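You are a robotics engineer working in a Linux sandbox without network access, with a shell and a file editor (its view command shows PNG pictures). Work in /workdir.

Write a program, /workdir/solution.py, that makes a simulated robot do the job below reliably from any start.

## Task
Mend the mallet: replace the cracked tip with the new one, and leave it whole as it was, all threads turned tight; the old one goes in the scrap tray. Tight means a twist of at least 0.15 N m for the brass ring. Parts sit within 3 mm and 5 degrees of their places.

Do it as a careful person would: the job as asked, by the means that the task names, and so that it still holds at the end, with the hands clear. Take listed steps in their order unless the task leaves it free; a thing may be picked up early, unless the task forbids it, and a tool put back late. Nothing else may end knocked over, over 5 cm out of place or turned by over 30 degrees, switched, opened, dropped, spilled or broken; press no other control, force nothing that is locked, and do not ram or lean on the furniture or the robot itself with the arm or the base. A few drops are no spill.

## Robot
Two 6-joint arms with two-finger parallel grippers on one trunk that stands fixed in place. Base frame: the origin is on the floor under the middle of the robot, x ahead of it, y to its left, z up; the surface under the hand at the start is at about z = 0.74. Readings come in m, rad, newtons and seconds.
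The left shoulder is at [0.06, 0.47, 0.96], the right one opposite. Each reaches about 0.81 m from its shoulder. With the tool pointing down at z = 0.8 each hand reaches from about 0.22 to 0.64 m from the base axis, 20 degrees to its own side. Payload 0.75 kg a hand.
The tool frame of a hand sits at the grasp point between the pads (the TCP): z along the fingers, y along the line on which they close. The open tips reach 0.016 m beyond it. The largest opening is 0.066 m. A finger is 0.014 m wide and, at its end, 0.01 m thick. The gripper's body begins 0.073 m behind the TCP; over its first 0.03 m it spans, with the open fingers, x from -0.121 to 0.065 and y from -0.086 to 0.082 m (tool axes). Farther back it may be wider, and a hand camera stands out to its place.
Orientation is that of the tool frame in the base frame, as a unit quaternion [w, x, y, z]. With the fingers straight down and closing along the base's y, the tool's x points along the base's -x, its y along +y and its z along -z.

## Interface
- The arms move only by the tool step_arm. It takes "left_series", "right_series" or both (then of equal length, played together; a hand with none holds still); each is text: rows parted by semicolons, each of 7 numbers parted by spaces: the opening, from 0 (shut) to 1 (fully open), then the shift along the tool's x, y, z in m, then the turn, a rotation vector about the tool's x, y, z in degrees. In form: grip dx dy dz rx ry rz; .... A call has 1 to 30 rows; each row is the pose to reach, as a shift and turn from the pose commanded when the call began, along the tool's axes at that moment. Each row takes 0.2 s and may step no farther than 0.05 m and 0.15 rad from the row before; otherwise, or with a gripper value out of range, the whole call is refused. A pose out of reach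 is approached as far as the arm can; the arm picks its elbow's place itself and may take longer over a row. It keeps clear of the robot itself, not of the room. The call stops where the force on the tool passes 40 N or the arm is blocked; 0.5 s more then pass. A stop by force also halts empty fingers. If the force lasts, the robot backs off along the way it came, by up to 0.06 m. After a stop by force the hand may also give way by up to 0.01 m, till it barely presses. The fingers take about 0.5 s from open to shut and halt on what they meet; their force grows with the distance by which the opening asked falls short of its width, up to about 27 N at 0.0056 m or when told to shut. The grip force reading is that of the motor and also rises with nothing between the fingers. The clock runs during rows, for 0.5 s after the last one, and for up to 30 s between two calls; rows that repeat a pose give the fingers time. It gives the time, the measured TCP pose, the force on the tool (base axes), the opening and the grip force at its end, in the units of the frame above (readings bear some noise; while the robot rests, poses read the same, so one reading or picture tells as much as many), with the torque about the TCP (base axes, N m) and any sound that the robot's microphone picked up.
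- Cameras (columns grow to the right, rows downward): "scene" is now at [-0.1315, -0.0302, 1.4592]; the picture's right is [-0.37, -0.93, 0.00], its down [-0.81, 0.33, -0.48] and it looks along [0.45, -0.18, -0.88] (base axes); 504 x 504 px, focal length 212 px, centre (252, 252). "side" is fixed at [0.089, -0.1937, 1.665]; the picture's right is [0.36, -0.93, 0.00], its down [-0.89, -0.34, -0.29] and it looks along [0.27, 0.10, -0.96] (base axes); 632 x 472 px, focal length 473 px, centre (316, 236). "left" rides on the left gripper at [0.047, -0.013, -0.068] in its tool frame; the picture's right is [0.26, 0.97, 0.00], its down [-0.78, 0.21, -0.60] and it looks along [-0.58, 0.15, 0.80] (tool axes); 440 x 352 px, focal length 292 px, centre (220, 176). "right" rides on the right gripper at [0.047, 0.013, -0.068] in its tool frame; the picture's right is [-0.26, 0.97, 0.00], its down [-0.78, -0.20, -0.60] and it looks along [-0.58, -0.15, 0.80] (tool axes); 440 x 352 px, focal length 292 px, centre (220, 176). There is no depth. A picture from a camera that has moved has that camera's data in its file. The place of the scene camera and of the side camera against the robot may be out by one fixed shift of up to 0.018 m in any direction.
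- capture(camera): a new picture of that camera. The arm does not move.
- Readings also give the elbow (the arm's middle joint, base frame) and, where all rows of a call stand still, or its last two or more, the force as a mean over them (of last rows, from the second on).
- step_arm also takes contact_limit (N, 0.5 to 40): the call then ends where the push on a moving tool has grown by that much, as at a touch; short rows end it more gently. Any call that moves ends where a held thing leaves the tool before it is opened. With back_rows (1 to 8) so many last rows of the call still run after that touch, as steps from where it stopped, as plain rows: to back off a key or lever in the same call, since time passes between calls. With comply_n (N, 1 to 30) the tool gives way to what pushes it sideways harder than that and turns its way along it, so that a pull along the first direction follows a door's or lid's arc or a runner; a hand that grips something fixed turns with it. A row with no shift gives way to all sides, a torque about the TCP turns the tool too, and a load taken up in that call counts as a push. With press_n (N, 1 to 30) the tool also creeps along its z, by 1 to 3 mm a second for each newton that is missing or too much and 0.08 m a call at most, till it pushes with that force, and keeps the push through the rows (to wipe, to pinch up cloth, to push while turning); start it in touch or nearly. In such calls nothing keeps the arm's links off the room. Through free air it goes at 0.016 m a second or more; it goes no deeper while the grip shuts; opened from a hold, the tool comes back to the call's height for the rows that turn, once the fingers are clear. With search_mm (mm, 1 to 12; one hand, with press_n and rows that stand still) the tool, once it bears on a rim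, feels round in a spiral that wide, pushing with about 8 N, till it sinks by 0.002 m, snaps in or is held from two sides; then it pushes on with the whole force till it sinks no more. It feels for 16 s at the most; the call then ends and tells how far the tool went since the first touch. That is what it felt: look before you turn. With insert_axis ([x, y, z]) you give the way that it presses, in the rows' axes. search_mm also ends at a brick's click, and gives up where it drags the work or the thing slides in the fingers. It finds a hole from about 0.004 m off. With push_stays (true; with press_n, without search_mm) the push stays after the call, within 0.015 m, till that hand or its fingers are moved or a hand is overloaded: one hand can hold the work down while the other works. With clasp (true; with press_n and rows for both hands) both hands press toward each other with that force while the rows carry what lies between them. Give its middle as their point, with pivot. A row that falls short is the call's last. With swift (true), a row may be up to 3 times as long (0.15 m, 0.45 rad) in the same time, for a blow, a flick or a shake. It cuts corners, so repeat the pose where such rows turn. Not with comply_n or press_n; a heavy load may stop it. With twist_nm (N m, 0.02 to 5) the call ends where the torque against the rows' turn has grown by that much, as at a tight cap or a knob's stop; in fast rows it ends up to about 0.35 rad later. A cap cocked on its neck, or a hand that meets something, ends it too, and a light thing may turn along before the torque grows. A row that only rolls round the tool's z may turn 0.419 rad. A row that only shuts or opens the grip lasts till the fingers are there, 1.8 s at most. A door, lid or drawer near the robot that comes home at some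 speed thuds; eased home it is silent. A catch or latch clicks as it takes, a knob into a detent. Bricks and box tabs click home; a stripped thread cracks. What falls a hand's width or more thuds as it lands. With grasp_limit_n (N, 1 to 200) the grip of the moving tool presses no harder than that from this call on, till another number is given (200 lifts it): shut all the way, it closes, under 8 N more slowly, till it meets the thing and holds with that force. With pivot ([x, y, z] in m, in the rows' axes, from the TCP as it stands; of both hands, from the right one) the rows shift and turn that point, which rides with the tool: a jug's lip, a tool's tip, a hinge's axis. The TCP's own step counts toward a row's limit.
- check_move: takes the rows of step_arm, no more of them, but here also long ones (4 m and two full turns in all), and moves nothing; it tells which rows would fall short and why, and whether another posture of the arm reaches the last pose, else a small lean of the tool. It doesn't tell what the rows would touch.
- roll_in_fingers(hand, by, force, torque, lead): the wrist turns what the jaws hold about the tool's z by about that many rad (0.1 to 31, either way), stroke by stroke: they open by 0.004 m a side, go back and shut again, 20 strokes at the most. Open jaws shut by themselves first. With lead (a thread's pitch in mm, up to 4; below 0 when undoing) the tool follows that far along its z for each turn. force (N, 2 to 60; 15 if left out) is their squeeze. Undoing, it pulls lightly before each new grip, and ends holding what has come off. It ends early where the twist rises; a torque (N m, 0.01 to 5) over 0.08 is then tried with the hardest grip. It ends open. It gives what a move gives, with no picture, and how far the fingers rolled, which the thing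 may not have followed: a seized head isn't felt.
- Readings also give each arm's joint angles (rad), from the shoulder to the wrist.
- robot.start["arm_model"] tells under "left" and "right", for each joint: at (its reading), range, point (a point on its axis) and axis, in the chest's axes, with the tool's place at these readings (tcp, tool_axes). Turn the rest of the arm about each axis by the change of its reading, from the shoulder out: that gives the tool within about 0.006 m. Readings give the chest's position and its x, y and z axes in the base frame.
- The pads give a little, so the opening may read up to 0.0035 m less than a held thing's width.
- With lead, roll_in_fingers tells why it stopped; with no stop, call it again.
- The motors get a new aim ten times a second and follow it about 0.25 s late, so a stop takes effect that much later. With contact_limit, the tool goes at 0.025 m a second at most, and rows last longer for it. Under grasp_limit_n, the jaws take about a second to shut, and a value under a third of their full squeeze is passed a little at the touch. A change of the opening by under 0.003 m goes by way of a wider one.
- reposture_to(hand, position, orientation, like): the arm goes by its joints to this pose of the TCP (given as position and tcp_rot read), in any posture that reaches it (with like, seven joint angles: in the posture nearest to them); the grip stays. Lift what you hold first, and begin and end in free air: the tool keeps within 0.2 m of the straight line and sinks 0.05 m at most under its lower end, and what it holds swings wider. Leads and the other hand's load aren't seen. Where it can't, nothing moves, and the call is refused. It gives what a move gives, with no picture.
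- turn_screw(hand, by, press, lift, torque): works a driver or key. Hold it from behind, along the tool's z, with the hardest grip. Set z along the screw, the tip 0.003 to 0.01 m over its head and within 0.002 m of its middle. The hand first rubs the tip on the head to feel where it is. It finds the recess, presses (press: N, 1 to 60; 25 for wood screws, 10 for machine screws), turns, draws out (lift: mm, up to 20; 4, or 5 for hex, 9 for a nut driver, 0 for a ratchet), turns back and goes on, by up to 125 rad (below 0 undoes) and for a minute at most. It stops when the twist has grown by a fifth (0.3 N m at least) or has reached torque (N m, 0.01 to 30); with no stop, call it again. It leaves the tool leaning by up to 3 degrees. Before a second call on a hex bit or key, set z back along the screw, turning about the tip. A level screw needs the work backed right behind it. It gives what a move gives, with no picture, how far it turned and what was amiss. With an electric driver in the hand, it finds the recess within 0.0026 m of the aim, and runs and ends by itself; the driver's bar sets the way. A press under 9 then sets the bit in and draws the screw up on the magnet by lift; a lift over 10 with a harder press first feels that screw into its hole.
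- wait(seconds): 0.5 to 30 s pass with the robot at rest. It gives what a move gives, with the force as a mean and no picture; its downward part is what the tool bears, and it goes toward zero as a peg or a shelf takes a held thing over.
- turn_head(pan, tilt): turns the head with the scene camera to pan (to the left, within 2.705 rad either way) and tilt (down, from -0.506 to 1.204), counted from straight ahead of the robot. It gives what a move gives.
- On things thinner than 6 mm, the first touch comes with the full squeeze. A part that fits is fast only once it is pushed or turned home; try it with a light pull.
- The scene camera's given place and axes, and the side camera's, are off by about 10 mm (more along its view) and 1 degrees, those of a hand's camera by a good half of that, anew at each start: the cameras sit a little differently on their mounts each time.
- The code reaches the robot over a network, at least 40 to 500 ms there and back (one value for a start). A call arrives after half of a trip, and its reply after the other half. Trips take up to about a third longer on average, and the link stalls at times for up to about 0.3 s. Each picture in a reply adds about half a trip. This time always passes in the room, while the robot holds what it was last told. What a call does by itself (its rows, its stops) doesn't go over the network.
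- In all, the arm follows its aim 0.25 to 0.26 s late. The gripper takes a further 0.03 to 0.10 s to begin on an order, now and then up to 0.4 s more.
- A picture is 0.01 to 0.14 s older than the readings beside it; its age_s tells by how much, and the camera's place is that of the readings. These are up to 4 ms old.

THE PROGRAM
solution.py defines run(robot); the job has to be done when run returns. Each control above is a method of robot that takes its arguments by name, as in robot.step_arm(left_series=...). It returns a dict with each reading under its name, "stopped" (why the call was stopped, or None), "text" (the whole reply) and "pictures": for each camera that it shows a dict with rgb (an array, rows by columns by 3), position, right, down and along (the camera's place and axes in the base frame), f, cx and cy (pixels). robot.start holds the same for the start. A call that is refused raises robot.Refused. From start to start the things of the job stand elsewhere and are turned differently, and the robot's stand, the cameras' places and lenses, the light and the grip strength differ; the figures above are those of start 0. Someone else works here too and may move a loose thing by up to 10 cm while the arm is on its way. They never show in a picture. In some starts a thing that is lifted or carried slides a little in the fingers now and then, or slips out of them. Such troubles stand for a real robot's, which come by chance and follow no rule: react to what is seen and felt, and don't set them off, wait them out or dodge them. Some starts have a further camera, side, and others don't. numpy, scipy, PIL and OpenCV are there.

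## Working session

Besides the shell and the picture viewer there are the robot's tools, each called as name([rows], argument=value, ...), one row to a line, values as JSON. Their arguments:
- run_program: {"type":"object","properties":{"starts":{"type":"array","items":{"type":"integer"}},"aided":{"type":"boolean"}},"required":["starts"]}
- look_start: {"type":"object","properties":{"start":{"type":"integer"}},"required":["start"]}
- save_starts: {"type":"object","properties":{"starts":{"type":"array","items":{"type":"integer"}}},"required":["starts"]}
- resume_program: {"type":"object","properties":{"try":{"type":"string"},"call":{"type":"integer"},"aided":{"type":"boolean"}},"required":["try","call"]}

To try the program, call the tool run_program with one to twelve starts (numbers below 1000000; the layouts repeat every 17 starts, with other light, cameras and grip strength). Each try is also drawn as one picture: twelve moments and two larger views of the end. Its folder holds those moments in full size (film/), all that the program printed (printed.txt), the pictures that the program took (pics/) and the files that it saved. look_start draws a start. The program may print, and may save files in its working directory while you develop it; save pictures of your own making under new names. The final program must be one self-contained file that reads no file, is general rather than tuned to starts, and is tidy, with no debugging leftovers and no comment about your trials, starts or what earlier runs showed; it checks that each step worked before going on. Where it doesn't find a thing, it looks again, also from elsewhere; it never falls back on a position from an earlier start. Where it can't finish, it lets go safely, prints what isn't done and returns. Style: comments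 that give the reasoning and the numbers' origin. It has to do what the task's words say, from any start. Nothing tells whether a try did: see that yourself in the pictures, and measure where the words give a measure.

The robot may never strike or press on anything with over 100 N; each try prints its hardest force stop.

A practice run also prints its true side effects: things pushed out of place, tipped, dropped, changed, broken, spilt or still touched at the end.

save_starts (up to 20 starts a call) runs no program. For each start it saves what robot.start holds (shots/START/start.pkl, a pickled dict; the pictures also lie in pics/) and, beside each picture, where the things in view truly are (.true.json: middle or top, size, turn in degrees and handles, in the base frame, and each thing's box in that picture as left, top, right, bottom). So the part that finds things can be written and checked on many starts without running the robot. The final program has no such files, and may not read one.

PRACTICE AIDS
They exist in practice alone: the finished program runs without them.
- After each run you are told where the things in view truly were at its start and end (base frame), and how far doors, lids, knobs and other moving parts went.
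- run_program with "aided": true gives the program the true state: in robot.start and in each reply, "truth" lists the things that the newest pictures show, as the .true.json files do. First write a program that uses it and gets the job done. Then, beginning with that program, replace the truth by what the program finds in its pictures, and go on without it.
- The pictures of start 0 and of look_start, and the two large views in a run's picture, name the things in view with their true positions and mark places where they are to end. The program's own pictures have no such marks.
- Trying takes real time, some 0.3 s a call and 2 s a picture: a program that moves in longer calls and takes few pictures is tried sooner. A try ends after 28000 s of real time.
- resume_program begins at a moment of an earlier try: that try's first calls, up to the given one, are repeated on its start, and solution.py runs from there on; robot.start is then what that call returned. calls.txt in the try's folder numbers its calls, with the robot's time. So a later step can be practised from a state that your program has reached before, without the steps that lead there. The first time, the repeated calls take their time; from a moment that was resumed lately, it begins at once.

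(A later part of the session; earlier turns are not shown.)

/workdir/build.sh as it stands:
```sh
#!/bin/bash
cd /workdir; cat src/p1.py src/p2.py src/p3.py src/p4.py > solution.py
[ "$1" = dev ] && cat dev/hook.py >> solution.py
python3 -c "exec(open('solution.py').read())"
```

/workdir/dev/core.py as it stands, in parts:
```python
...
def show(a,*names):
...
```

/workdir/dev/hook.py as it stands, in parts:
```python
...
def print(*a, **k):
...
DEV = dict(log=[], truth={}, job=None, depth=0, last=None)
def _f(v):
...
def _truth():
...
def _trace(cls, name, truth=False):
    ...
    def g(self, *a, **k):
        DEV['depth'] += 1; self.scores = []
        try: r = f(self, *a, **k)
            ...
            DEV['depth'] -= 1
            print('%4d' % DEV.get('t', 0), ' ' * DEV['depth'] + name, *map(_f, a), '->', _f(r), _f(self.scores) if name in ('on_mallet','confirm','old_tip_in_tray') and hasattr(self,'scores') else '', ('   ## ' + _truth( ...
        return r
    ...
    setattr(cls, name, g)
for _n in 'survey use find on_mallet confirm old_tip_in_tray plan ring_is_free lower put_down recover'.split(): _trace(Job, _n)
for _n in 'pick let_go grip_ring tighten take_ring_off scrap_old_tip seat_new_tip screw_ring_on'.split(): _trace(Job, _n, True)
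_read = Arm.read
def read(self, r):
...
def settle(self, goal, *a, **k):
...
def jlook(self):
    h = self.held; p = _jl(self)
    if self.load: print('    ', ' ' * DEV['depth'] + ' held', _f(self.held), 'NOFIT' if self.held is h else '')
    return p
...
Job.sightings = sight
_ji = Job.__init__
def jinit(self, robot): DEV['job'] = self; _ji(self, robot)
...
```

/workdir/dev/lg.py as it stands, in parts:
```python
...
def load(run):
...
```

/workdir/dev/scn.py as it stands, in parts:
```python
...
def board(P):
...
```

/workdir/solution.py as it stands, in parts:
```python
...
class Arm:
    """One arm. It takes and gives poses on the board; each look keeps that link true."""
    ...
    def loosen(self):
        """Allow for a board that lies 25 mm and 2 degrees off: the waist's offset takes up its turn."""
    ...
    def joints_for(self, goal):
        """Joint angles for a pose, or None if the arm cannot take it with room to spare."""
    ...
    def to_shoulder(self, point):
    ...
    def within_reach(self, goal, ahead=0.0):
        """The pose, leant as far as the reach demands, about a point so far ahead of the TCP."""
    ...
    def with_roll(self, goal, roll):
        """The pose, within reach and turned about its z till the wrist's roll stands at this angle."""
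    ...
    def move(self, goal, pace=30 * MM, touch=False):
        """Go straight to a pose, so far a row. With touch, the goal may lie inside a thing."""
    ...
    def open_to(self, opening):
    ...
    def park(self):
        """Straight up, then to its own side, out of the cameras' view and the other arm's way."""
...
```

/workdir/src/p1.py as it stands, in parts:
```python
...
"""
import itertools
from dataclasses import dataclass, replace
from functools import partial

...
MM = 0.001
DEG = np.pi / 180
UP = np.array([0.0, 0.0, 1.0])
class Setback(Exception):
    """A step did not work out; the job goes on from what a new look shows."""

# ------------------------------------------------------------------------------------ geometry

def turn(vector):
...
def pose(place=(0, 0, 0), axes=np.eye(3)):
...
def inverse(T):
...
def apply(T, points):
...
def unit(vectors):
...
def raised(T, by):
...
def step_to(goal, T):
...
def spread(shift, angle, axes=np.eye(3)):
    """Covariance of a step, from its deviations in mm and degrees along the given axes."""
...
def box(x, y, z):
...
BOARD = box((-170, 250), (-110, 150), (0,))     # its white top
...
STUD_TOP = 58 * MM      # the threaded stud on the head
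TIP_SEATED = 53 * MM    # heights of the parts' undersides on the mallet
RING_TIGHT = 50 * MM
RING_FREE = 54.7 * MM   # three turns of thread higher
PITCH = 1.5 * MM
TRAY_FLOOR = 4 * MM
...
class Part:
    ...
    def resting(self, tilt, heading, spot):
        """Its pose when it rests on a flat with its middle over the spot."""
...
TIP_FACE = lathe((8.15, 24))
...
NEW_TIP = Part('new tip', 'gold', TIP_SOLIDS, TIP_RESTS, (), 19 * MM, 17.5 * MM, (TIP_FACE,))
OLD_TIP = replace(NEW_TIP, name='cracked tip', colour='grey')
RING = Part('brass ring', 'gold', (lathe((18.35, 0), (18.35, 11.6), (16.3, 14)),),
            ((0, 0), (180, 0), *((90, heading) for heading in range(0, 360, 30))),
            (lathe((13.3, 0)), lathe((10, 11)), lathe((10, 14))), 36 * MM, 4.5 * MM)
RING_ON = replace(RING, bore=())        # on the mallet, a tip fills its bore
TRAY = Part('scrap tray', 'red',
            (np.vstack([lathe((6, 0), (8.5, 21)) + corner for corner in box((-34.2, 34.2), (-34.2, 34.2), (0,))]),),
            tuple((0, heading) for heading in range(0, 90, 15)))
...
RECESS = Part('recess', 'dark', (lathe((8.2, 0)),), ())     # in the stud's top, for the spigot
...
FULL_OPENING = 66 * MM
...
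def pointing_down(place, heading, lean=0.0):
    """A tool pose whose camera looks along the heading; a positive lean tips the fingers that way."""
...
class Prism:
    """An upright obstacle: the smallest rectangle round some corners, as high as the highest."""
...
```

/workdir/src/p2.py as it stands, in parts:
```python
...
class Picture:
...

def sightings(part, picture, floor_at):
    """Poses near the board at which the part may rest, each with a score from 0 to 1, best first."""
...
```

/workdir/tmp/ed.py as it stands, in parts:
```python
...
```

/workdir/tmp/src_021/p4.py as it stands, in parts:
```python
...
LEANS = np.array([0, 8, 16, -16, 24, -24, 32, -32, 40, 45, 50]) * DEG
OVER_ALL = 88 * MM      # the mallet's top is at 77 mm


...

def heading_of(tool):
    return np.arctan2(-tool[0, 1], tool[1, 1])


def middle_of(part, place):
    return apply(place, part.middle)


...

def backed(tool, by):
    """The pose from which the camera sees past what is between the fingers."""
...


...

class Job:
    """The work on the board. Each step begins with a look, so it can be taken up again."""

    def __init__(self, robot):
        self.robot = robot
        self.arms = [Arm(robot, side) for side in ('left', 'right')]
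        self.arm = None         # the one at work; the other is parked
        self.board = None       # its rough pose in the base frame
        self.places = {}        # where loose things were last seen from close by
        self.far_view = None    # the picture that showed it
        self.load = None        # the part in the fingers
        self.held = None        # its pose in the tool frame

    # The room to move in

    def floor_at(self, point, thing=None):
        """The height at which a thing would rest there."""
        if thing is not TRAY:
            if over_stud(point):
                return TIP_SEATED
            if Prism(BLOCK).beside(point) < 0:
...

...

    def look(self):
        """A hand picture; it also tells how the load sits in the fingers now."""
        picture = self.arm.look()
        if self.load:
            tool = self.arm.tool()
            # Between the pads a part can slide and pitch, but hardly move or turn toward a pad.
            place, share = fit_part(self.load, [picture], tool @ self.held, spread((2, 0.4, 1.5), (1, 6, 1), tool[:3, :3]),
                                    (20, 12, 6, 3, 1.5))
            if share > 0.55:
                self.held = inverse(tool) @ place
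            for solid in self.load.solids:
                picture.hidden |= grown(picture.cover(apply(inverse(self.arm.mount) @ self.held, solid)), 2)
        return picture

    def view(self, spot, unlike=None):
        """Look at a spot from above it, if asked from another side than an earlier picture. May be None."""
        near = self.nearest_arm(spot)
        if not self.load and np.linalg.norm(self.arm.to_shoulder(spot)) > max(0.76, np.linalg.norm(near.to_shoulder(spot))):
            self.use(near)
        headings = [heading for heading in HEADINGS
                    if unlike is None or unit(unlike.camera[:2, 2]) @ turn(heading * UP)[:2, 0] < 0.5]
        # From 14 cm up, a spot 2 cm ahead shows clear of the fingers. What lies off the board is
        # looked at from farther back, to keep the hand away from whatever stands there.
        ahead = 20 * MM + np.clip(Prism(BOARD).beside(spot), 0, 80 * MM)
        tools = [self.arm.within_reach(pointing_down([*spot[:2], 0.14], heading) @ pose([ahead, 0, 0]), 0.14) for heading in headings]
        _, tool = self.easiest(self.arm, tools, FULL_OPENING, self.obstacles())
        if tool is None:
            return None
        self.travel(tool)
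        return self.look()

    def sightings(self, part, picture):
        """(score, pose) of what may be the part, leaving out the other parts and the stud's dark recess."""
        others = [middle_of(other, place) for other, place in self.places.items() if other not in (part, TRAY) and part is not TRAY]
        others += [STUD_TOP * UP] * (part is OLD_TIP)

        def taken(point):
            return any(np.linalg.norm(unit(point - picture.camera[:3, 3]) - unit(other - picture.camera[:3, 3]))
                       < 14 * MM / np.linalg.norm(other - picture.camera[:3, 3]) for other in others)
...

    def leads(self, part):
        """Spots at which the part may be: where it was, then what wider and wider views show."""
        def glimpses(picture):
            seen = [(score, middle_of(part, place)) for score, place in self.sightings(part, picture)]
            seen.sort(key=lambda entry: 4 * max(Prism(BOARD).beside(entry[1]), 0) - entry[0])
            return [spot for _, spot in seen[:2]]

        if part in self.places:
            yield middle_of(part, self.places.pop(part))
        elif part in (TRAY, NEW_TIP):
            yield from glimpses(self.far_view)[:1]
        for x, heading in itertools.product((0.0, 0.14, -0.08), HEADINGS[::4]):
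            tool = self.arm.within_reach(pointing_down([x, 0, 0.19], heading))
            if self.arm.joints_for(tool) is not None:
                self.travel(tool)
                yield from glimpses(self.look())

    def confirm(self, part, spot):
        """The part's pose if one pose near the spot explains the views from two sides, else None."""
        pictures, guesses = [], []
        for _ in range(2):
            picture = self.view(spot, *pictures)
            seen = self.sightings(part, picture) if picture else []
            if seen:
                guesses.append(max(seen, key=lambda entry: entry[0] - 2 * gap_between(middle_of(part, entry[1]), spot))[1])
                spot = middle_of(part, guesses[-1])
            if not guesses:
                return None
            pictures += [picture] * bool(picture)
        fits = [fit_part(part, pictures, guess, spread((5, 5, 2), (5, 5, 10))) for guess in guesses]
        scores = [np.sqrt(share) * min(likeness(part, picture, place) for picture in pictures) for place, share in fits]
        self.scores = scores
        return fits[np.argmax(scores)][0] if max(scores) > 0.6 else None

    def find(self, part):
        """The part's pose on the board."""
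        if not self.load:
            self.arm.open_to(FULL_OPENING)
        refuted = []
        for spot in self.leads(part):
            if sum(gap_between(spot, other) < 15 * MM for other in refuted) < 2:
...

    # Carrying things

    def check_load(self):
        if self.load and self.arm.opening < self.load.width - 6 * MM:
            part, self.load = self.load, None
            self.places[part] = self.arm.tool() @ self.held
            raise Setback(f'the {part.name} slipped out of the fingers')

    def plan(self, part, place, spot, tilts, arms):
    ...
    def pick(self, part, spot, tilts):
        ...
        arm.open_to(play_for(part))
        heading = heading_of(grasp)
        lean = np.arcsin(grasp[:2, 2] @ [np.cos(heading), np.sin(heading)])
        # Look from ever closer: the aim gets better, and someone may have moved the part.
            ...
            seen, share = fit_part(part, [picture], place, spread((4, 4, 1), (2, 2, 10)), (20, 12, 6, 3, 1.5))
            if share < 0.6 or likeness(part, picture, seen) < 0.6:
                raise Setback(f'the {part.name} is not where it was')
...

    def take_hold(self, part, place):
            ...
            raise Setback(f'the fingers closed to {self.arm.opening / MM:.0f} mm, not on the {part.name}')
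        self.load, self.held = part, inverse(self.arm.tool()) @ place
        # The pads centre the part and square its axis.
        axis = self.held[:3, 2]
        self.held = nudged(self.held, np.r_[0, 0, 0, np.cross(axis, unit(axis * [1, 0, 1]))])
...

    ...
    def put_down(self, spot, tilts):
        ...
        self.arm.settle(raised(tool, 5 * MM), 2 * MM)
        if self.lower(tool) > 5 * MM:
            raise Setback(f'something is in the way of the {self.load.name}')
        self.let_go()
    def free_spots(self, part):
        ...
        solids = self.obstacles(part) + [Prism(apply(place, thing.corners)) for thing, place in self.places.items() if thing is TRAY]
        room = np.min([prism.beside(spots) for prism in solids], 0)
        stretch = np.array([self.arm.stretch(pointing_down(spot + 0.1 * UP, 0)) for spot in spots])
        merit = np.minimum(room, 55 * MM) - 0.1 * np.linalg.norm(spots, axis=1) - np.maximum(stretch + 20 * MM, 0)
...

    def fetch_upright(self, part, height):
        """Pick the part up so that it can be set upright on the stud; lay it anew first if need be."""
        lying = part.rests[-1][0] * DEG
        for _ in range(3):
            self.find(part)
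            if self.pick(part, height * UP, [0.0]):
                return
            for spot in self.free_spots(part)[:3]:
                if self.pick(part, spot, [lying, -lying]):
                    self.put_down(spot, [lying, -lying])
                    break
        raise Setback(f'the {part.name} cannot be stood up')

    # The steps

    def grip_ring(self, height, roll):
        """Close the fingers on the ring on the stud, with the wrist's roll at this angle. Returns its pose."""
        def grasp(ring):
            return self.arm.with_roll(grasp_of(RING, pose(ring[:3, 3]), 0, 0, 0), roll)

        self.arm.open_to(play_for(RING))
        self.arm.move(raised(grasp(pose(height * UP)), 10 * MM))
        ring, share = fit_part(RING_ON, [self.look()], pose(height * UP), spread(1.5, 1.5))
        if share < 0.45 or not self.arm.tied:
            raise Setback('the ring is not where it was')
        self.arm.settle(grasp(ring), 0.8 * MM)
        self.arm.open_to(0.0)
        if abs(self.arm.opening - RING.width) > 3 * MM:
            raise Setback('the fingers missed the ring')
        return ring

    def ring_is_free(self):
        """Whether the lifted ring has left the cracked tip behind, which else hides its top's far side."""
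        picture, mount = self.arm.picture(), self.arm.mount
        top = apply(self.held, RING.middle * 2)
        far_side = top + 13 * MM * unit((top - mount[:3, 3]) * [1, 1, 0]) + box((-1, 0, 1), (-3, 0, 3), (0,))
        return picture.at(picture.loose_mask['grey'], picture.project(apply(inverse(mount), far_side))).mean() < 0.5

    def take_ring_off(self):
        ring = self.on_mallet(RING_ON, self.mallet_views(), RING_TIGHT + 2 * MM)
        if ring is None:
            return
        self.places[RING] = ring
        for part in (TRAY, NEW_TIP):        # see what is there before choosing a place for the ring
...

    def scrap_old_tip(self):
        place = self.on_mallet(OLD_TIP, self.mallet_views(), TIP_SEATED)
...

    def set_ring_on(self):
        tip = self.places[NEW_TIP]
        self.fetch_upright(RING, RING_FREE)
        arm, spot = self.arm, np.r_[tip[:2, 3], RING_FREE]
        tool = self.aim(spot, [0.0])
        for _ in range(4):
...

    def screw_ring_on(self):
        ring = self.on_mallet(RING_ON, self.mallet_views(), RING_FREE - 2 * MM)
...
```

```bash
cd /workdir; cat > tmp/e.py <<'E'
exec(open('tmp/ed.py').read())
edit('src/p4.py',
("""OVER_ALL = 88 * MM      # the mallet's top is at 77 mm
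""","""LYING = 100 * DEG       # a tip's tilt when it lies on its flange and its body's end
OVER_ALL = 88 * MM      # the mallet's top is at 77 mm
STROKE = 5.6            # rad of the wrist's roll, whose range is 6.1
STROKE_RISE = PITCH * STROKE / (2 * np.pi)
TIGHT = 0.37            # N m: the 0.15 asked for, the wrist's own friction of up to 0.15, and a margin
"""),
(("def heading_of(","def middle_of("),""),
(("def backed(","# ----------------------------------------------------------------------------------"),""),
(("class Job:","    # The room to move in"),'''class Job:
    """The work on the board. A look at the stud decides each step, so any step can be taken up again."""

    def __init__(self, robot):
        self.robot = robot
        self.arms = [Arm(robot, side) for side in ('left', 'right')]
        self.arm = None         # the one at work; the other is parked
        self.board = None       # its rough pose in the base frame
        self.far_view = None    # the picture that showed it
        self.places = {}        # poses of loose things, seen from close by or set down there
        self.hints = {}         # where to look first for things that have gone astray
        self.blocked = []       # spots at which a part would not go down
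        self.load = None        # the part in the fingers
        self.held = None        # its pose in the tool frame
        self.setbacks = 0
        self.scrapped = False   # the cracked tip was seen in the tray
        self.twist = 0.0        # the greatest twist that the ring has borne since it was set on
        self.to_do = 'finding the mallet'

'''),
(("    def look(self):","    def sightings("),'''    def look(self):
        """A hand picture; it also tells how the load sits in the fingers now."""
        picture = self.arm.look()
        if self.load:
            tool = self.arm.tool()
            # Between the pads a part can slide and pitch, but hardly move or turn toward a pad.
            prior = spread((1.5, 0.4, 2), (1, 6, 1), tool[:3, :3])
            best = (0.55, tool @ self.held)
            # A fit follows a slide of 2 or 3 mm; greater ones need a first guess of their own.
            for aside, down in itertools.product((0, 4, -4), (0, 4, 8, -4)):
                if best[0] < 0.8:
                    guess = raised(tool @ pose([aside * MM, 0, 0]) @ self.held, -down * MM)
                    place, share = fit_part(self.load, [picture], guess, prior, (12, 6, 4, 3, 1.5), face=True)
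                    best = max(best, (share - 0.01 * np.hypot(aside, down), place), key=lambda fit: fit[0])
            self.held = inverse(tool) @ best[1]
            for solid in self.load.solids:
                picture.hidden |= grown(picture.cover(apply(inverse(self.arm.mount) @ self.held, solid)), 2)
        return picture

    def view(self, spot, unlike=None):
        """Look at a spot from above it, if asked from another side than an earlier picture. May be None."""
        near = self.nearest_arm(spot)
        if not self.load and np.linalg.norm(self.arm.to_shoulder(spot)) > max(0.76, np.linalg.norm(near.to_shoulder(spot))):
            self.use(near)
        headings = [heading for heading in HEADINGS
                    if unlike is None or unit(unlike.camera[:2, 2]) @ turn(heading * UP)[:2, 0] < 0.5]
        # From 14 cm up, a spot 2 cm ahead shows clear of the fingers; past a load it takes 18 cm.
        # What lies off the board is looked at from farther back, away from whatever stands there.
        height, ahead = 0.18 if self.load else 0.14, 20 * MM + np.clip(Prism(BOARD).beside(spot), 0, 80 * MM)
        tools = [self.arm.within_reach(pointing_down([*spot[:2], height], heading) @ pose([ahead, 0, 0]), height)
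                 for heading in headings]
        _, tool = self.easiest(self.arm, tools, FULL_OPENING, self.obstacles())
        if tool is None:
            return None
        self.travel(tool)
        return self.look()

'''),
(("    def leads(","    # Carrying things"),'''    def leads(self, part):
        """Poses at which the part may be: where it was, then what wider and wider views show."""
        def glimpses(picture):
            seen = self.sightings(part, picture)
            seen.sort(key=lambda entry: 4 * max(Prism(BOARD).beside(entry[1][:3, 3]), 0) - entry[0])
            return [place for _, place in seen[:2]]

        if part in self.places:
            self.hints[part] = self.places.pop(part)
        if part in self.hints:
            yield self.hints[part]
        else:
            yield from glimpses(self.far_view)[:1]
        for x, heading in itertools.product((0.0, 0.14, -0.08), HEADINGS[self.setbacks % 4::4]):
            tool = self.arm.within_reach(pointing_down([x, 0, 0.19], heading))
            if self.arm.joints_for(tool) is not None:
                self.travel(tool)
                yield from glimpses(self.look())

    def confirm(self, part, lead):
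        """The part's pose if one pose near the lead explains the views from two sides, else None."""
        spot, pictures, guesses = middle_of(part, lead), [], []
        for _ in range(2):
            picture = self.view(spot, *pictures)
            seen = self.sightings(part, picture) if picture else []
            if seen:
                guesses.append(max(seen, key=lambda entry: entry[0] - 2 * gap_between(middle_of(part, entry[1]), spot))[1])
                spot = middle_of(part, guesses[-1])
            if not guesses:
                return None
            pictures += [picture] * bool(picture)
        fits = [fit_part(part, pictures, guess, spread((5, 5, 2), (5, 5, 10))) for guess in [lead, *guesses]]
        scores = [np.sqrt(share) * min(likeness(part, picture, place) for picture in pictures) for place, share in fits]
        return fits[np.argmax(scores)][0] if max(scores) > 0.6 else None

    def find(self, part):
        """The part's pose on the board."""
        if not self.load:
            self.arm.open_to(FULL_OPENING)
        refuted = []
        for lead in self.leads(part):
            if sum(gap_between(middle_of(part, lead), spot) < 15 * MM for spot in refuted) < 2:
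                place = self.confirm(part, lead)
                if place is not None:
                    self.places[part] = place
                    return place
                refuted.append(middle_of(part, lead))
        raise Setback(f'the {part.name} is not to be found')

    def stud_views(self):
        """Two pictures from different sides: together they tell heights on the mallet."""
        self.use(self.nearest_arm(np.zeros(3)))
        self.arm.open_to(FULL_OPENING)
        # Glare on brass can spoil the view from one side, so each setback moves both sides on.
        rolls = np.array([-1.1, 1.1]) + (0, 0.7, -0.7, 1.4, -1.4)[self.setbacks % 5]
        pictures = []
        for roll in sorted(rolls, key=lambda roll: abs(roll - self.arm.roll_sign * self.arm.angles[5])):
            self.travel(self.arm.with_roll(pointing_down(105 * MM * UP, 0), roll))
            pictures.append(self.look())
        if not self.arm.tied:
            raise Setback('the board is not where it was')
        return pictures

    def tray_holds_tip(self):
        """Whether a patch that is not red, of half a tip's size or more, shows inside the tray."""
        tray = self.find(TRAY)
        picture = self.look()
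        inside = picture.cover(apply(inverse(picture.camera) @ tray, box((-33, 33), (-33, 33), (4, 16))))
        patch = inside & picture.mask['drab'] & ~picture.hidden
        return patch.sum() > (20 * MM * picture.f / np.linalg.norm(tray[:3, 3] - picture.camera[:3, 3])) ** 2 / 2

'''),
("""            part, self.load = self.load, None
            self.places[part] = self.arm.tool() @ self.held
""","""            part, self.load = self.load, None
            spot = middle_of(part, self.arm.tool() @ self.held)
            self.hints[part] = part.resting(0, 0, np.r_[spot[:2], self.floor_at(spot)])
"""),
("""        heading = heading_of(grasp)
""","""        heading = np.arctan2(-grasp[0, 1], grasp[1, 1])
"""),
("if share < 0.6 or likeness(part, picture, seen) < 0.6:","if np.sqrt(share) * likeness(part, picture, seen) < 0.55:"),
("""        self.load, self.held = part, inverse(self.arm.tool()) @ place
""","""        self.load, self.held = part, inverse(self.arm.tool()) @ place
        self.places.pop(part, None)
"""),
("""        if self.lower(tool) > 5 * MM:
""","""        if self.lower(tool) > 10 * MM:      # more than a slide in the fingers could explain
            self.blocked.append(spot)
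"""),
("""        room = np.min([prism.beside(spots) for prism in solids], 0)
""","""        solids += [Prism(spot + box((-20, 20), (-20, 20), (0,))) for spot in self.blocked]
        room = np.min([prism.beside(spots) for prism in solids], 0)
"""),
(("    def fetch_upright(",None),'''    def fetch_upright(self, part, height):
        """Pick the part up so that it can be set upright on the stud; lay it anew first if need be."""
        lying = part.rests[-1][0] * DEG
        for _ in range(3):
            self.find(part)
            if self.pick(part, height * UP, [0.0]):
                return
            for spot in self.free_spots(part)[:3]:
                if self.pick(part, spot, [lying, -lying]):
                    self.put_down(spot, [lying, -lying])
                    break
        raise Setback(f'the {part.name} cannot be stood up')

    # The steps

    def next_step(self):
        """Look at the stud and take the step that its state calls for. False if none is left."""
        pictures = self.stud_views()
        top, place = top_of_stud(pictures)
        new_tip_on = shows_new_tip(pictures)
        self.places = {part: at for part, at in self.places.items() if not over_stud(at[:3, 3])}
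        if top is RING_ON:
            self.places[RING] = place
        if new_tip_on:
            self.places[NEW_TIP] = place if top is NEW_TIP else pose(TIP_SEATED * UP)
        if top is RING_ON and new_tip_on and self.twist > TIGHT and place[2, 3] < RING_TIGHT + 1.5 * MM:
            return False
        for part in (TRAY, NEW_TIP, RING) if top else ():       # the hand must keep clear of these
            if part not in self.places:
                self.find(part)

        if top is RING_ON and new_tip_on and self.twist <= TIGHT:
            self.screw_ring_on(place[2, 3])
        elif top is RING_ON:        # over the cracked tip, or jammed short of the thread's end
            self.take_ring_off(place[2, 3])
        elif top is OLD_TIP:
            self.scrap_old_tip(place)
        elif top and not self.scrapped and not self.tray_holds_tip():
            self.scrap_old_tip(self.find(OLD_TIP))
        elif top is NEW_TIP and place[2, 3] < TIP_SEATED + 2 * MM:
            self.scrapped = True
            self.set_ring_on(place)
        elif top or new_tip_on and over_stud(self.find(NEW_TIP)[:3, 3]):
            self.scrapped = self.scrapped or bool(top)
            self.seat_new_tip()
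        else:
            raise Setback('what is on the stud cannot be told')
        return True

    def grip_ring(self, height, roll):
        """Close the fingers on the ring on the stud, with the wrist's roll at this angle. Returns its pose."""
        def grasp(ring):
            return self.arm.with_roll(grasp_of(RING, pose(ring[:3, 3]), 0, 0, 0), roll)

        self.arm.open_to(play_for(RING))
        self.arm.move(raised(grasp(pose(height * UP)), 10 * MM))
        ring, share = fit_part(RING_ON, [self.look()], pose(height * UP), spread(1.5, 1.5))
        if share < 0.5:     # glare hides its outline: the board tells its place nearly as well
            ring = pose(height * UP)
            if not self.arm.tied:
                raise Setback('the ring is not where it was')
        self.arm.settle(grasp(ring), 0.8 * MM)
        self.arm.open_to(0.0)
        if abs(self.arm.opening - RING.width) > 3 * MM:
            raise Setback('the fingers missed the ring')
        return ring

    def ring_is_free(self):
        """Whether the lifted ring has left the tip behind, which else hides its top's far side."""
        picture, mount = self.arm.picture(), self.arm.mount
        top = apply(self.held, RING.middle * 2)
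        far_side = top + 13 * MM * unit((top - mount[:3, 3]) * [1, 1, 0]) + box((-1, 0, 1), (-3, 0, 3), (0,))
        return picture.at(picture.loose_mask['grey'], picture.project(apply(inverse(mount), far_side))).mean() < 0.5

    def take_ring_off(self, height):
        self.to_do, self.twist = 'taking the ring off', 0.0
        self.use(self.nearest_arm(np.zeros(3)))
        arm = self.arm
        self.travel(arm.with_roll(pointing_down(105 * MM * UP, 0), STROKE / 2))
        for _ in range(8):
            ring = self.grip_ring(height, STROKE / 2)
            held = inverse(arm.tool()) @ ring
            height = min(ring[2, 3] + STROKE_RISE, RING_FREE)
            last = height == RING_FREE
            # Let go at the thread's end, the ring catches again: so the last stroke draws it up.
            arm.roll(-STROKE, STROKE_RISE + last * 6 * MM)
            if last:
                start = arm.tool()
                self.take_hold(RING, start @ held)
                # If the thread still holds, this lifts the mallet too, but not out of its socket.
                arm.move(raised(start, RING_FREE + 10 * MM - (start @ self.held)[2, 3]), 3 * MM)
                self.check_load()
                if self.ring_is_free():
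                    arm.move(raised(arm.tool(), 25 * MM), 5 * MM)
                    self.look()
                    return self.put_aside()
                self.load = None
                arm.move(raised(start, -2 * MM), 2 * MM, touch=True)
        raise Setback('the ring does not come off')

    def scrap_old_tip(self, place):
        def spot():     # near the tray's middle, on the side away from the robot's deck
            return apply(self.places[TRAY], TRAY_FLOOR * UP) + 6 * MM * self.board[0, :3]

        self.to_do, self.places[OLD_TIP] = 'putting the cracked tip in the tray', place
        tilts = [0.0, LYING, -LYING, np.pi]
        if not self.pick(OLD_TIP, spot(), tilts):
            raise Setback('the cracked tip cannot be brought to the tray')
        self.find(TRAY)
        self.put_down(spot(), tilts)

    def seat_new_tip(self):
        self.to_do = 'seating the new tip'
        self.fetch_upright(NEW_TIP, TIP_SEATED)
        arm, spot = self.arm, TIP_SEATED * UP
        tool = self.aim(spot, [0.0])
        # The spigot drops in from about 1 mm off. On the rim it does not slide in, so each miss is
        # lifted off, looked at anew, and tried a little to the side.
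        for miss in range(14):
            self.travel(raised(tool @ pose(-21 * MM * UP), 21 * MM))    # the camera sees past the tip
            recess, share = fit_part(RECESS, [self.look()], pose(STUD_TOP * UP), spread((1.5, 1.5, 0.3), 1.5))
            if not arm.tied:
                raise Setback('the board is not where it was')
            if share > 0.62:
                spot = np.r_[recess[:2, 3], TIP_SEATED]
            aside = (miss > 1) * (0.8 + 0.1 * miss) * MM * turn(2.4 * miss * UP)[:, 0]
            tool = self.aim(spot + aside, [0.0], tool)
            arm.move(raised(tool, 14 * MM), 10 * MM)
            arm.settle(raised(tool, 8 * MM), 0.6 * MM)
            if self.lower(tool) < 3 * MM:       # on the rim it stays 5 mm up
                return self.let_go()
            arm.move(raised(tool, 12 * MM), 4 * MM)
        raise Setback('the new tip does not go into the stud')

    def set_ring_on(self, tip):
        self.to_do, self.twist = 'setting the ring on', 0.0
        self.fetch_upright(RING, RING_FREE)
        arm, spot = self.arm, np.r_[tip[:2, 3], RING_FREE]
        tool = self.aim(spot, [0.0])
        for _ in range(5):
            self.travel(raised(tool, 36 * MM))
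            self.look()
            tool = self.aim(spot, [0.0], tool)
            arm.settle(raised(tool, 26 * MM), 0.8 * MM)      # 4 mm over the tip
            arm.move(raised(tool, 8 * MM), 3 * MM, touch=True)
            self.lower(tool)
            if self.ring_may_have_caught():
                return self.let_go()
        raise Setback('the ring does not go over the tip')

    def ring_may_have_caught(self):
        """Whether the held ring is so low on the stud that a lift might take the mallet along.

        With its lip on the tip's top it stays 11 mm over the thread, less 2 for the look's error.
        """
        ring = (self.arm.tool() @ self.held)[:3, 3]
        return self.load is RING and over_stud(ring) and ring[2] < RING_FREE + 9 * MM

    def screw_ring_on(self, height):
        self.to_do = 'turning the ring tight'
        self.use(self.nearest_arm(np.zeros(3)))
        arm = self.arm
        self.travel(arm.with_roll(pointing_down(105 * MM * UP, 0), -STROKE / 2))
        for _ in range(8):
            self.grip_ring(height, -STROKE / 2)
            # 4 mm of the arm's give is a push of 3 N: without it the thread draws the mallet up.
            arm.move(raised(arm.tool(), -4 * MM), 2 * MM, touch=True)
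            stopped = arm.roll(STROKE, -STROKE_RISE, twist_nm=0.2)
            height = max(height - STROKE_RISE, RING_TIGHT)
            if stopped or height == RING_TIGHT:
                self.tighten()
            arm.move(arm.tool(), touch=True)
            if self.twist > TIGHT:
                return arm.open_to(play_for(RING))
        raise Setback('the ring does not get tight')

    def tighten(self):
        """Turn on in small steps till the twist is well over what is asked, or the wrist is at its end."""
        arm = self.arm
        for _ in range(15):
            if self.twist < TIGHT + 0.08 and arm.roll_sign * arm.angles[5] < 2.97:
                arm.roll(0.02)
                self.twist = max(self.twist, -arm.twist)

    # Setbacks

    def recover(self):
        """Get back to an empty hand over a known board."""
        arm = self.arm
        if arm:
            with suppress(Setback):
                self.check_load()
            if self.load and self.ring_may_have_caught():
                self.load = None
            if not self.load:
                arm.open_to(max(arm.opening + 14 * MM, 30 * MM))
            arm.move(raised(arm.tool(), max(125 * MM - arm.tool()[2, 3], 0)), 8 * MM)
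            if arm.mount is not None and self.view(np.zeros(3)) and not arm.tied:
                arm.loosen()
                self.look()
        if not arm or not arm.tied:
            self.survey()
        if self.load:
            self.put_aside()

    def finish(self):
        """Leave nothing in the fingers, and take the hands away."""
        if self.load:
            with suppress(*self.troubles):
                self.recover()
        if self.load:       # no good place was found for it: straight down onto what is there
            with suppress(*self.troubles):
                place = self.arm.tool() @ self.held
                drop = self.floor_at(place[:3, 3]) - apply(place, self.load.corners)[:, 2].min()
                self.arm.move(raised(self.arm.tool(), drop), 3 * MM, touch=True)
            self.arm.open_to(play_for(self.load))
        for arm in self.arms:
            with suppress(*self.troubles):
                arm.park()


def run(robot):
    job = Job(robot)
    mended, in_order = False, False
    for _ in range(30):     # the job takes five steps and a last look; the rest is for setbacks
        try:
            if not in_order:
                job.recover()
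                in_order = True
            mended = not job.next_step()
        except job.troubles as trouble:
            print(f'Setback: {trouble}.')
            job.setbacks, in_order = job.setbacks + 1, False
        if mended or job.setbacks > 12:
            break
    job.finish()
    if mended:
        print(f'The mallet is mended; the ring bore a twist of {job.twist:.2f} N m by the reading.')
    else:
        print(f'Not done: {job.to_do}, and what comes after it.')
'''),
("""        self.robot = robot
        self.arms""","""        self.robot = robot
        self.troubles = (Setback, robot.Refused, ValueError, cv2.error)     # the last two: from a useless picture
        self.arms"""),
("        self.scores = scores\n","") if 0 else ("    # Carrying things\n","    # Carrying things\n"),
)
edit('src/p1.py',("import itertools\n","import itertools\nfrom contextlib import suppress\n"))
s=open('src/p2.py').read().rstrip('\n')+'''


def top_of_stud(pictures):
    """What tops the mallet's stud and its pose, or None twice if nothing fits well."""
    fits = []
    for part, height in ((RING_ON, RING_TIGHT + 2 * MM), (OLD_TIP, TIP_SEATED), (NEW_TIP, TIP_SEATED), (RECESS, STUD_TOP)):
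        place, share = fit_part(part, pictures, pose(height * UP), spread((1.5, 1.5, 0.3 if part is RECESS else 3), 1.5))
        # The recess has no colour of its own, and a grey tip covers a third of the ring.
        alike = 0.85 if part is RECESS else max(likeness(part, picture, place) for picture in pictures)
        fits.append((share * min(alike / (0.65 if part is RING_ON else 1), 1), part, place))
    score, part, place = max(fits, key=lambda fit: fit[0])
    return (part, place) if score > 0.5 else (None, None)


def shows_new_tip(pictures):
    """Whether a picture has gold where a seated tip has its face."""
    faces = [picture.cover(apply(inverse(picture.camera), TIP_FACE + TIP_SEATED * UP)) for picture in pictures]
    return any(picture.mask['gold'][face].sum() > 0.6 * face.sum() for picture, face in zip(pictures, faces))

'''
open('src/p2.py','w').write(s)
edit('dev/hook.py',
(" self.scores = []",""),
(", _f(self.scores) if name in ('on_mallet','confirm','old_tip_in_tray') and hasattr(self,'scores') else ''",""),
("'survey use find on_mallet confirm old_tip_in_tray plan","'survey find confirm tray_holds_tip plan"),
("seat_new_tip screw_ring_on'","seat_new_tip set_ring_on screw_ring_on finish'"),
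("_ji = Job.__init__","""_fp = fit_part
def fit_part(part, pictures, guess, *a, **k):
    r = _fp(part, pictures, guess, *a, **k)
    import sys
    who = sys._getframe(1).f_code.co_name
    if who == '<listcomp>': who = sys._getframe(2).f_code.co_name
    if who != 'sightings':
        DEV.setdefault('fits', []).append('%s %.2f' % (part.name[:5], r[1]) + ('' if part is RECESS else '/' + '/'.join('%.2f' % likeness(part, p, r[0]) for p in pictures)))
        if who in ('pick', 'seat_new_tip', 'grip_ring'): _fits(_f(r[0]))
    return r
def _fits(*a): print('    ', ' ' * DEV['depth'] + ' fits', *DEV.pop('fits', []), *a)
_ts = top_of_stud
def top_of_stud(p):
    r = _ts(p); _fits('=>', _f(r), '   ## ' + _truth()); return r
_cf = Job.confirm
def confirm(self, *a):
    r = _cf(self, *a); _fits(); return r
Job.confirm = confirm
_ji = Job.__init__"""),
("""print('    ', ' ' * DEV['depth'] + ' held', _f(self.held), 'NOFIT' if self.held is h else '')""","""_fits('held', _f(self.held), 'moved', step_to(self.held, h)[[0, 2]] * 1e3, 'NOFIT' * np.allclose(self.held, h))"""),
)
E
python3 tmp/e.py && ./build.sh dev && grep -n "scores = " src/p4.py; python3 -m pyflakes solution.py 2>/dev/null | head
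```

```text
289:        scores = [np.sqrt(share) * min(likeness(part, picture, place) for picture in pictures) for place, share in fits]
```

```bash
cd /workdir; cat > tmp/e.py <<'E'
exec(open('tmp/ed.py').read())
edit('src/p4.py',
(("    def next_step(","    def grip_ring("),'''    def take_stock(self):
        """Look at the stud, and find whatever else is not accounted for. Returns what tops the stud."""
        pictures = self.stud_views()
        top, place = top_of_stud(pictures)
        self.places = {part: at for part, at in self.places.items() if not over_stud(at[:3, 3])}
        if top is None:
            # A tip that sits askew fits none of the stud's states; it is taken up and set anew.
            if self.scrapped and over_stud(self.find(NEW_TIP)[:3, 3]):
                return RECESS
            raise Setback('what is on the stud cannot be told')
        if top is RING_ON:
            self.places[RING] = place
            if self.scrapped:
                if not shows_new_tip(pictures):
                    raise Setback('the new tip does not show in the ring')
                self.places[NEW_TIP] = pose(TIP_SEATED * UP)
        elif top is not RECESS:
            self.places[top] = place
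        for part in (TRAY, NEW_TIP, RING):      # the hand must keep clear of these
            if part not in self.places:
                self.find(part)
        if top is RECESS and not self.scrapped:
            self.scrapped = self.tray_holds_tip() or self.in_tray(self.find(OLD_TIP)[:3, 3])
        return top

    def next_step(self):
        """Take the step that the state of things calls for. False if none is left."""
        top = self.take_stock()
        if not self.scrapped:
            if top is RING_ON:
                self.take_ring_off()
            else:
                self.scrap_old_tip()
        elif top is NEW_TIP and self.places[NEW_TIP][2, 3] < TIP_SEATED + 2 * MM:
            self.set_ring_on()
        elif top is not RING_ON:
            self.seat_new_tip()
        elif self.twist < TIGHT or self.places[RING][2, 3] > RING_TIGHT + 1.5 * MM:
            self.screw_ring_on()
        else:
            return False
        return True

'''),
("""    def take_ring_off(self, height):
        self.to_do, self.twist = 'taking the ring off', 0.0
        self.use(self.nearest_arm(np.zeros(3)))
        arm = self.arm
""","""    def take_ring_off(self):
        self.to_do = 'taking the ring off'
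        self.use(self.nearest_arm(np.zeros(3)))
        arm, height = self.arm, self.places[RING][2, 3]
"""),
("has left the tip behind","has left the cracked tip behind"),
("def scrap_old_tip(self, place):","def scrap_old_tip(self):"),
("self.to_do, self.places[OLD_TIP] = 'putting the cracked tip in the tray', place\n","self.to_do = 'putting the cracked tip in the tray'\n        if OLD_TIP not in self.places:\n            self.find(OLD_TIP)\n"),
("""    def set_ring_on(self, tip):
        self.to_do, self.twist = 'setting the ring on', 0.0
        self.fetch_upright(RING, RING_FREE)
        arm, spot = self.arm, np.r_[tip[:2, 3], RING_FREE]
""","""    def set_ring_on(self):
        self.to_do = 'setting the ring on'
        self.fetch_upright(RING, RING_FREE)
        arm, spot = self.arm, np.r_[self.places[NEW_TIP][:2, 3], RING_FREE]
"""),
("it stays 11 mm over the thread, less 2 for the look's error.","it stays 11 mm over the thread; 7.5 leaves room for error."),
("RING_FREE + 9 * MM","RING_FREE + 7.5 * MM"),
("""    def screw_ring_on(self, height):""","""    def screw_ring_on(self):"""),
("""        arm = self.arm
        self.travel(arm.with_roll(pointing_down(105 * MM * UP, 0), -STROKE / 2))
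""","""        arm, height = self.arm, self.places[RING][2, 3]
        self.travel(arm.with_roll(pointing_down(105 * MM * UP, 0), -STROKE / 2))
        if self.twist > TIGHT:      # it has jammed short of its place: a stroke back lets it square itself
            self.grip_ring(height, STROKE / 2)
            arm.roll(-STROKE, STROKE_RISE)
            self.twist, self.setbacks = 0.0, self.setbacks + 1
"""),
("the greatest twist that the ring has borne since it was set on","the greatest twist that the ring has borne on the new tip"),
)
E
python3 tmp/e.py && ./build.sh dev
```

```text
(no output)
```

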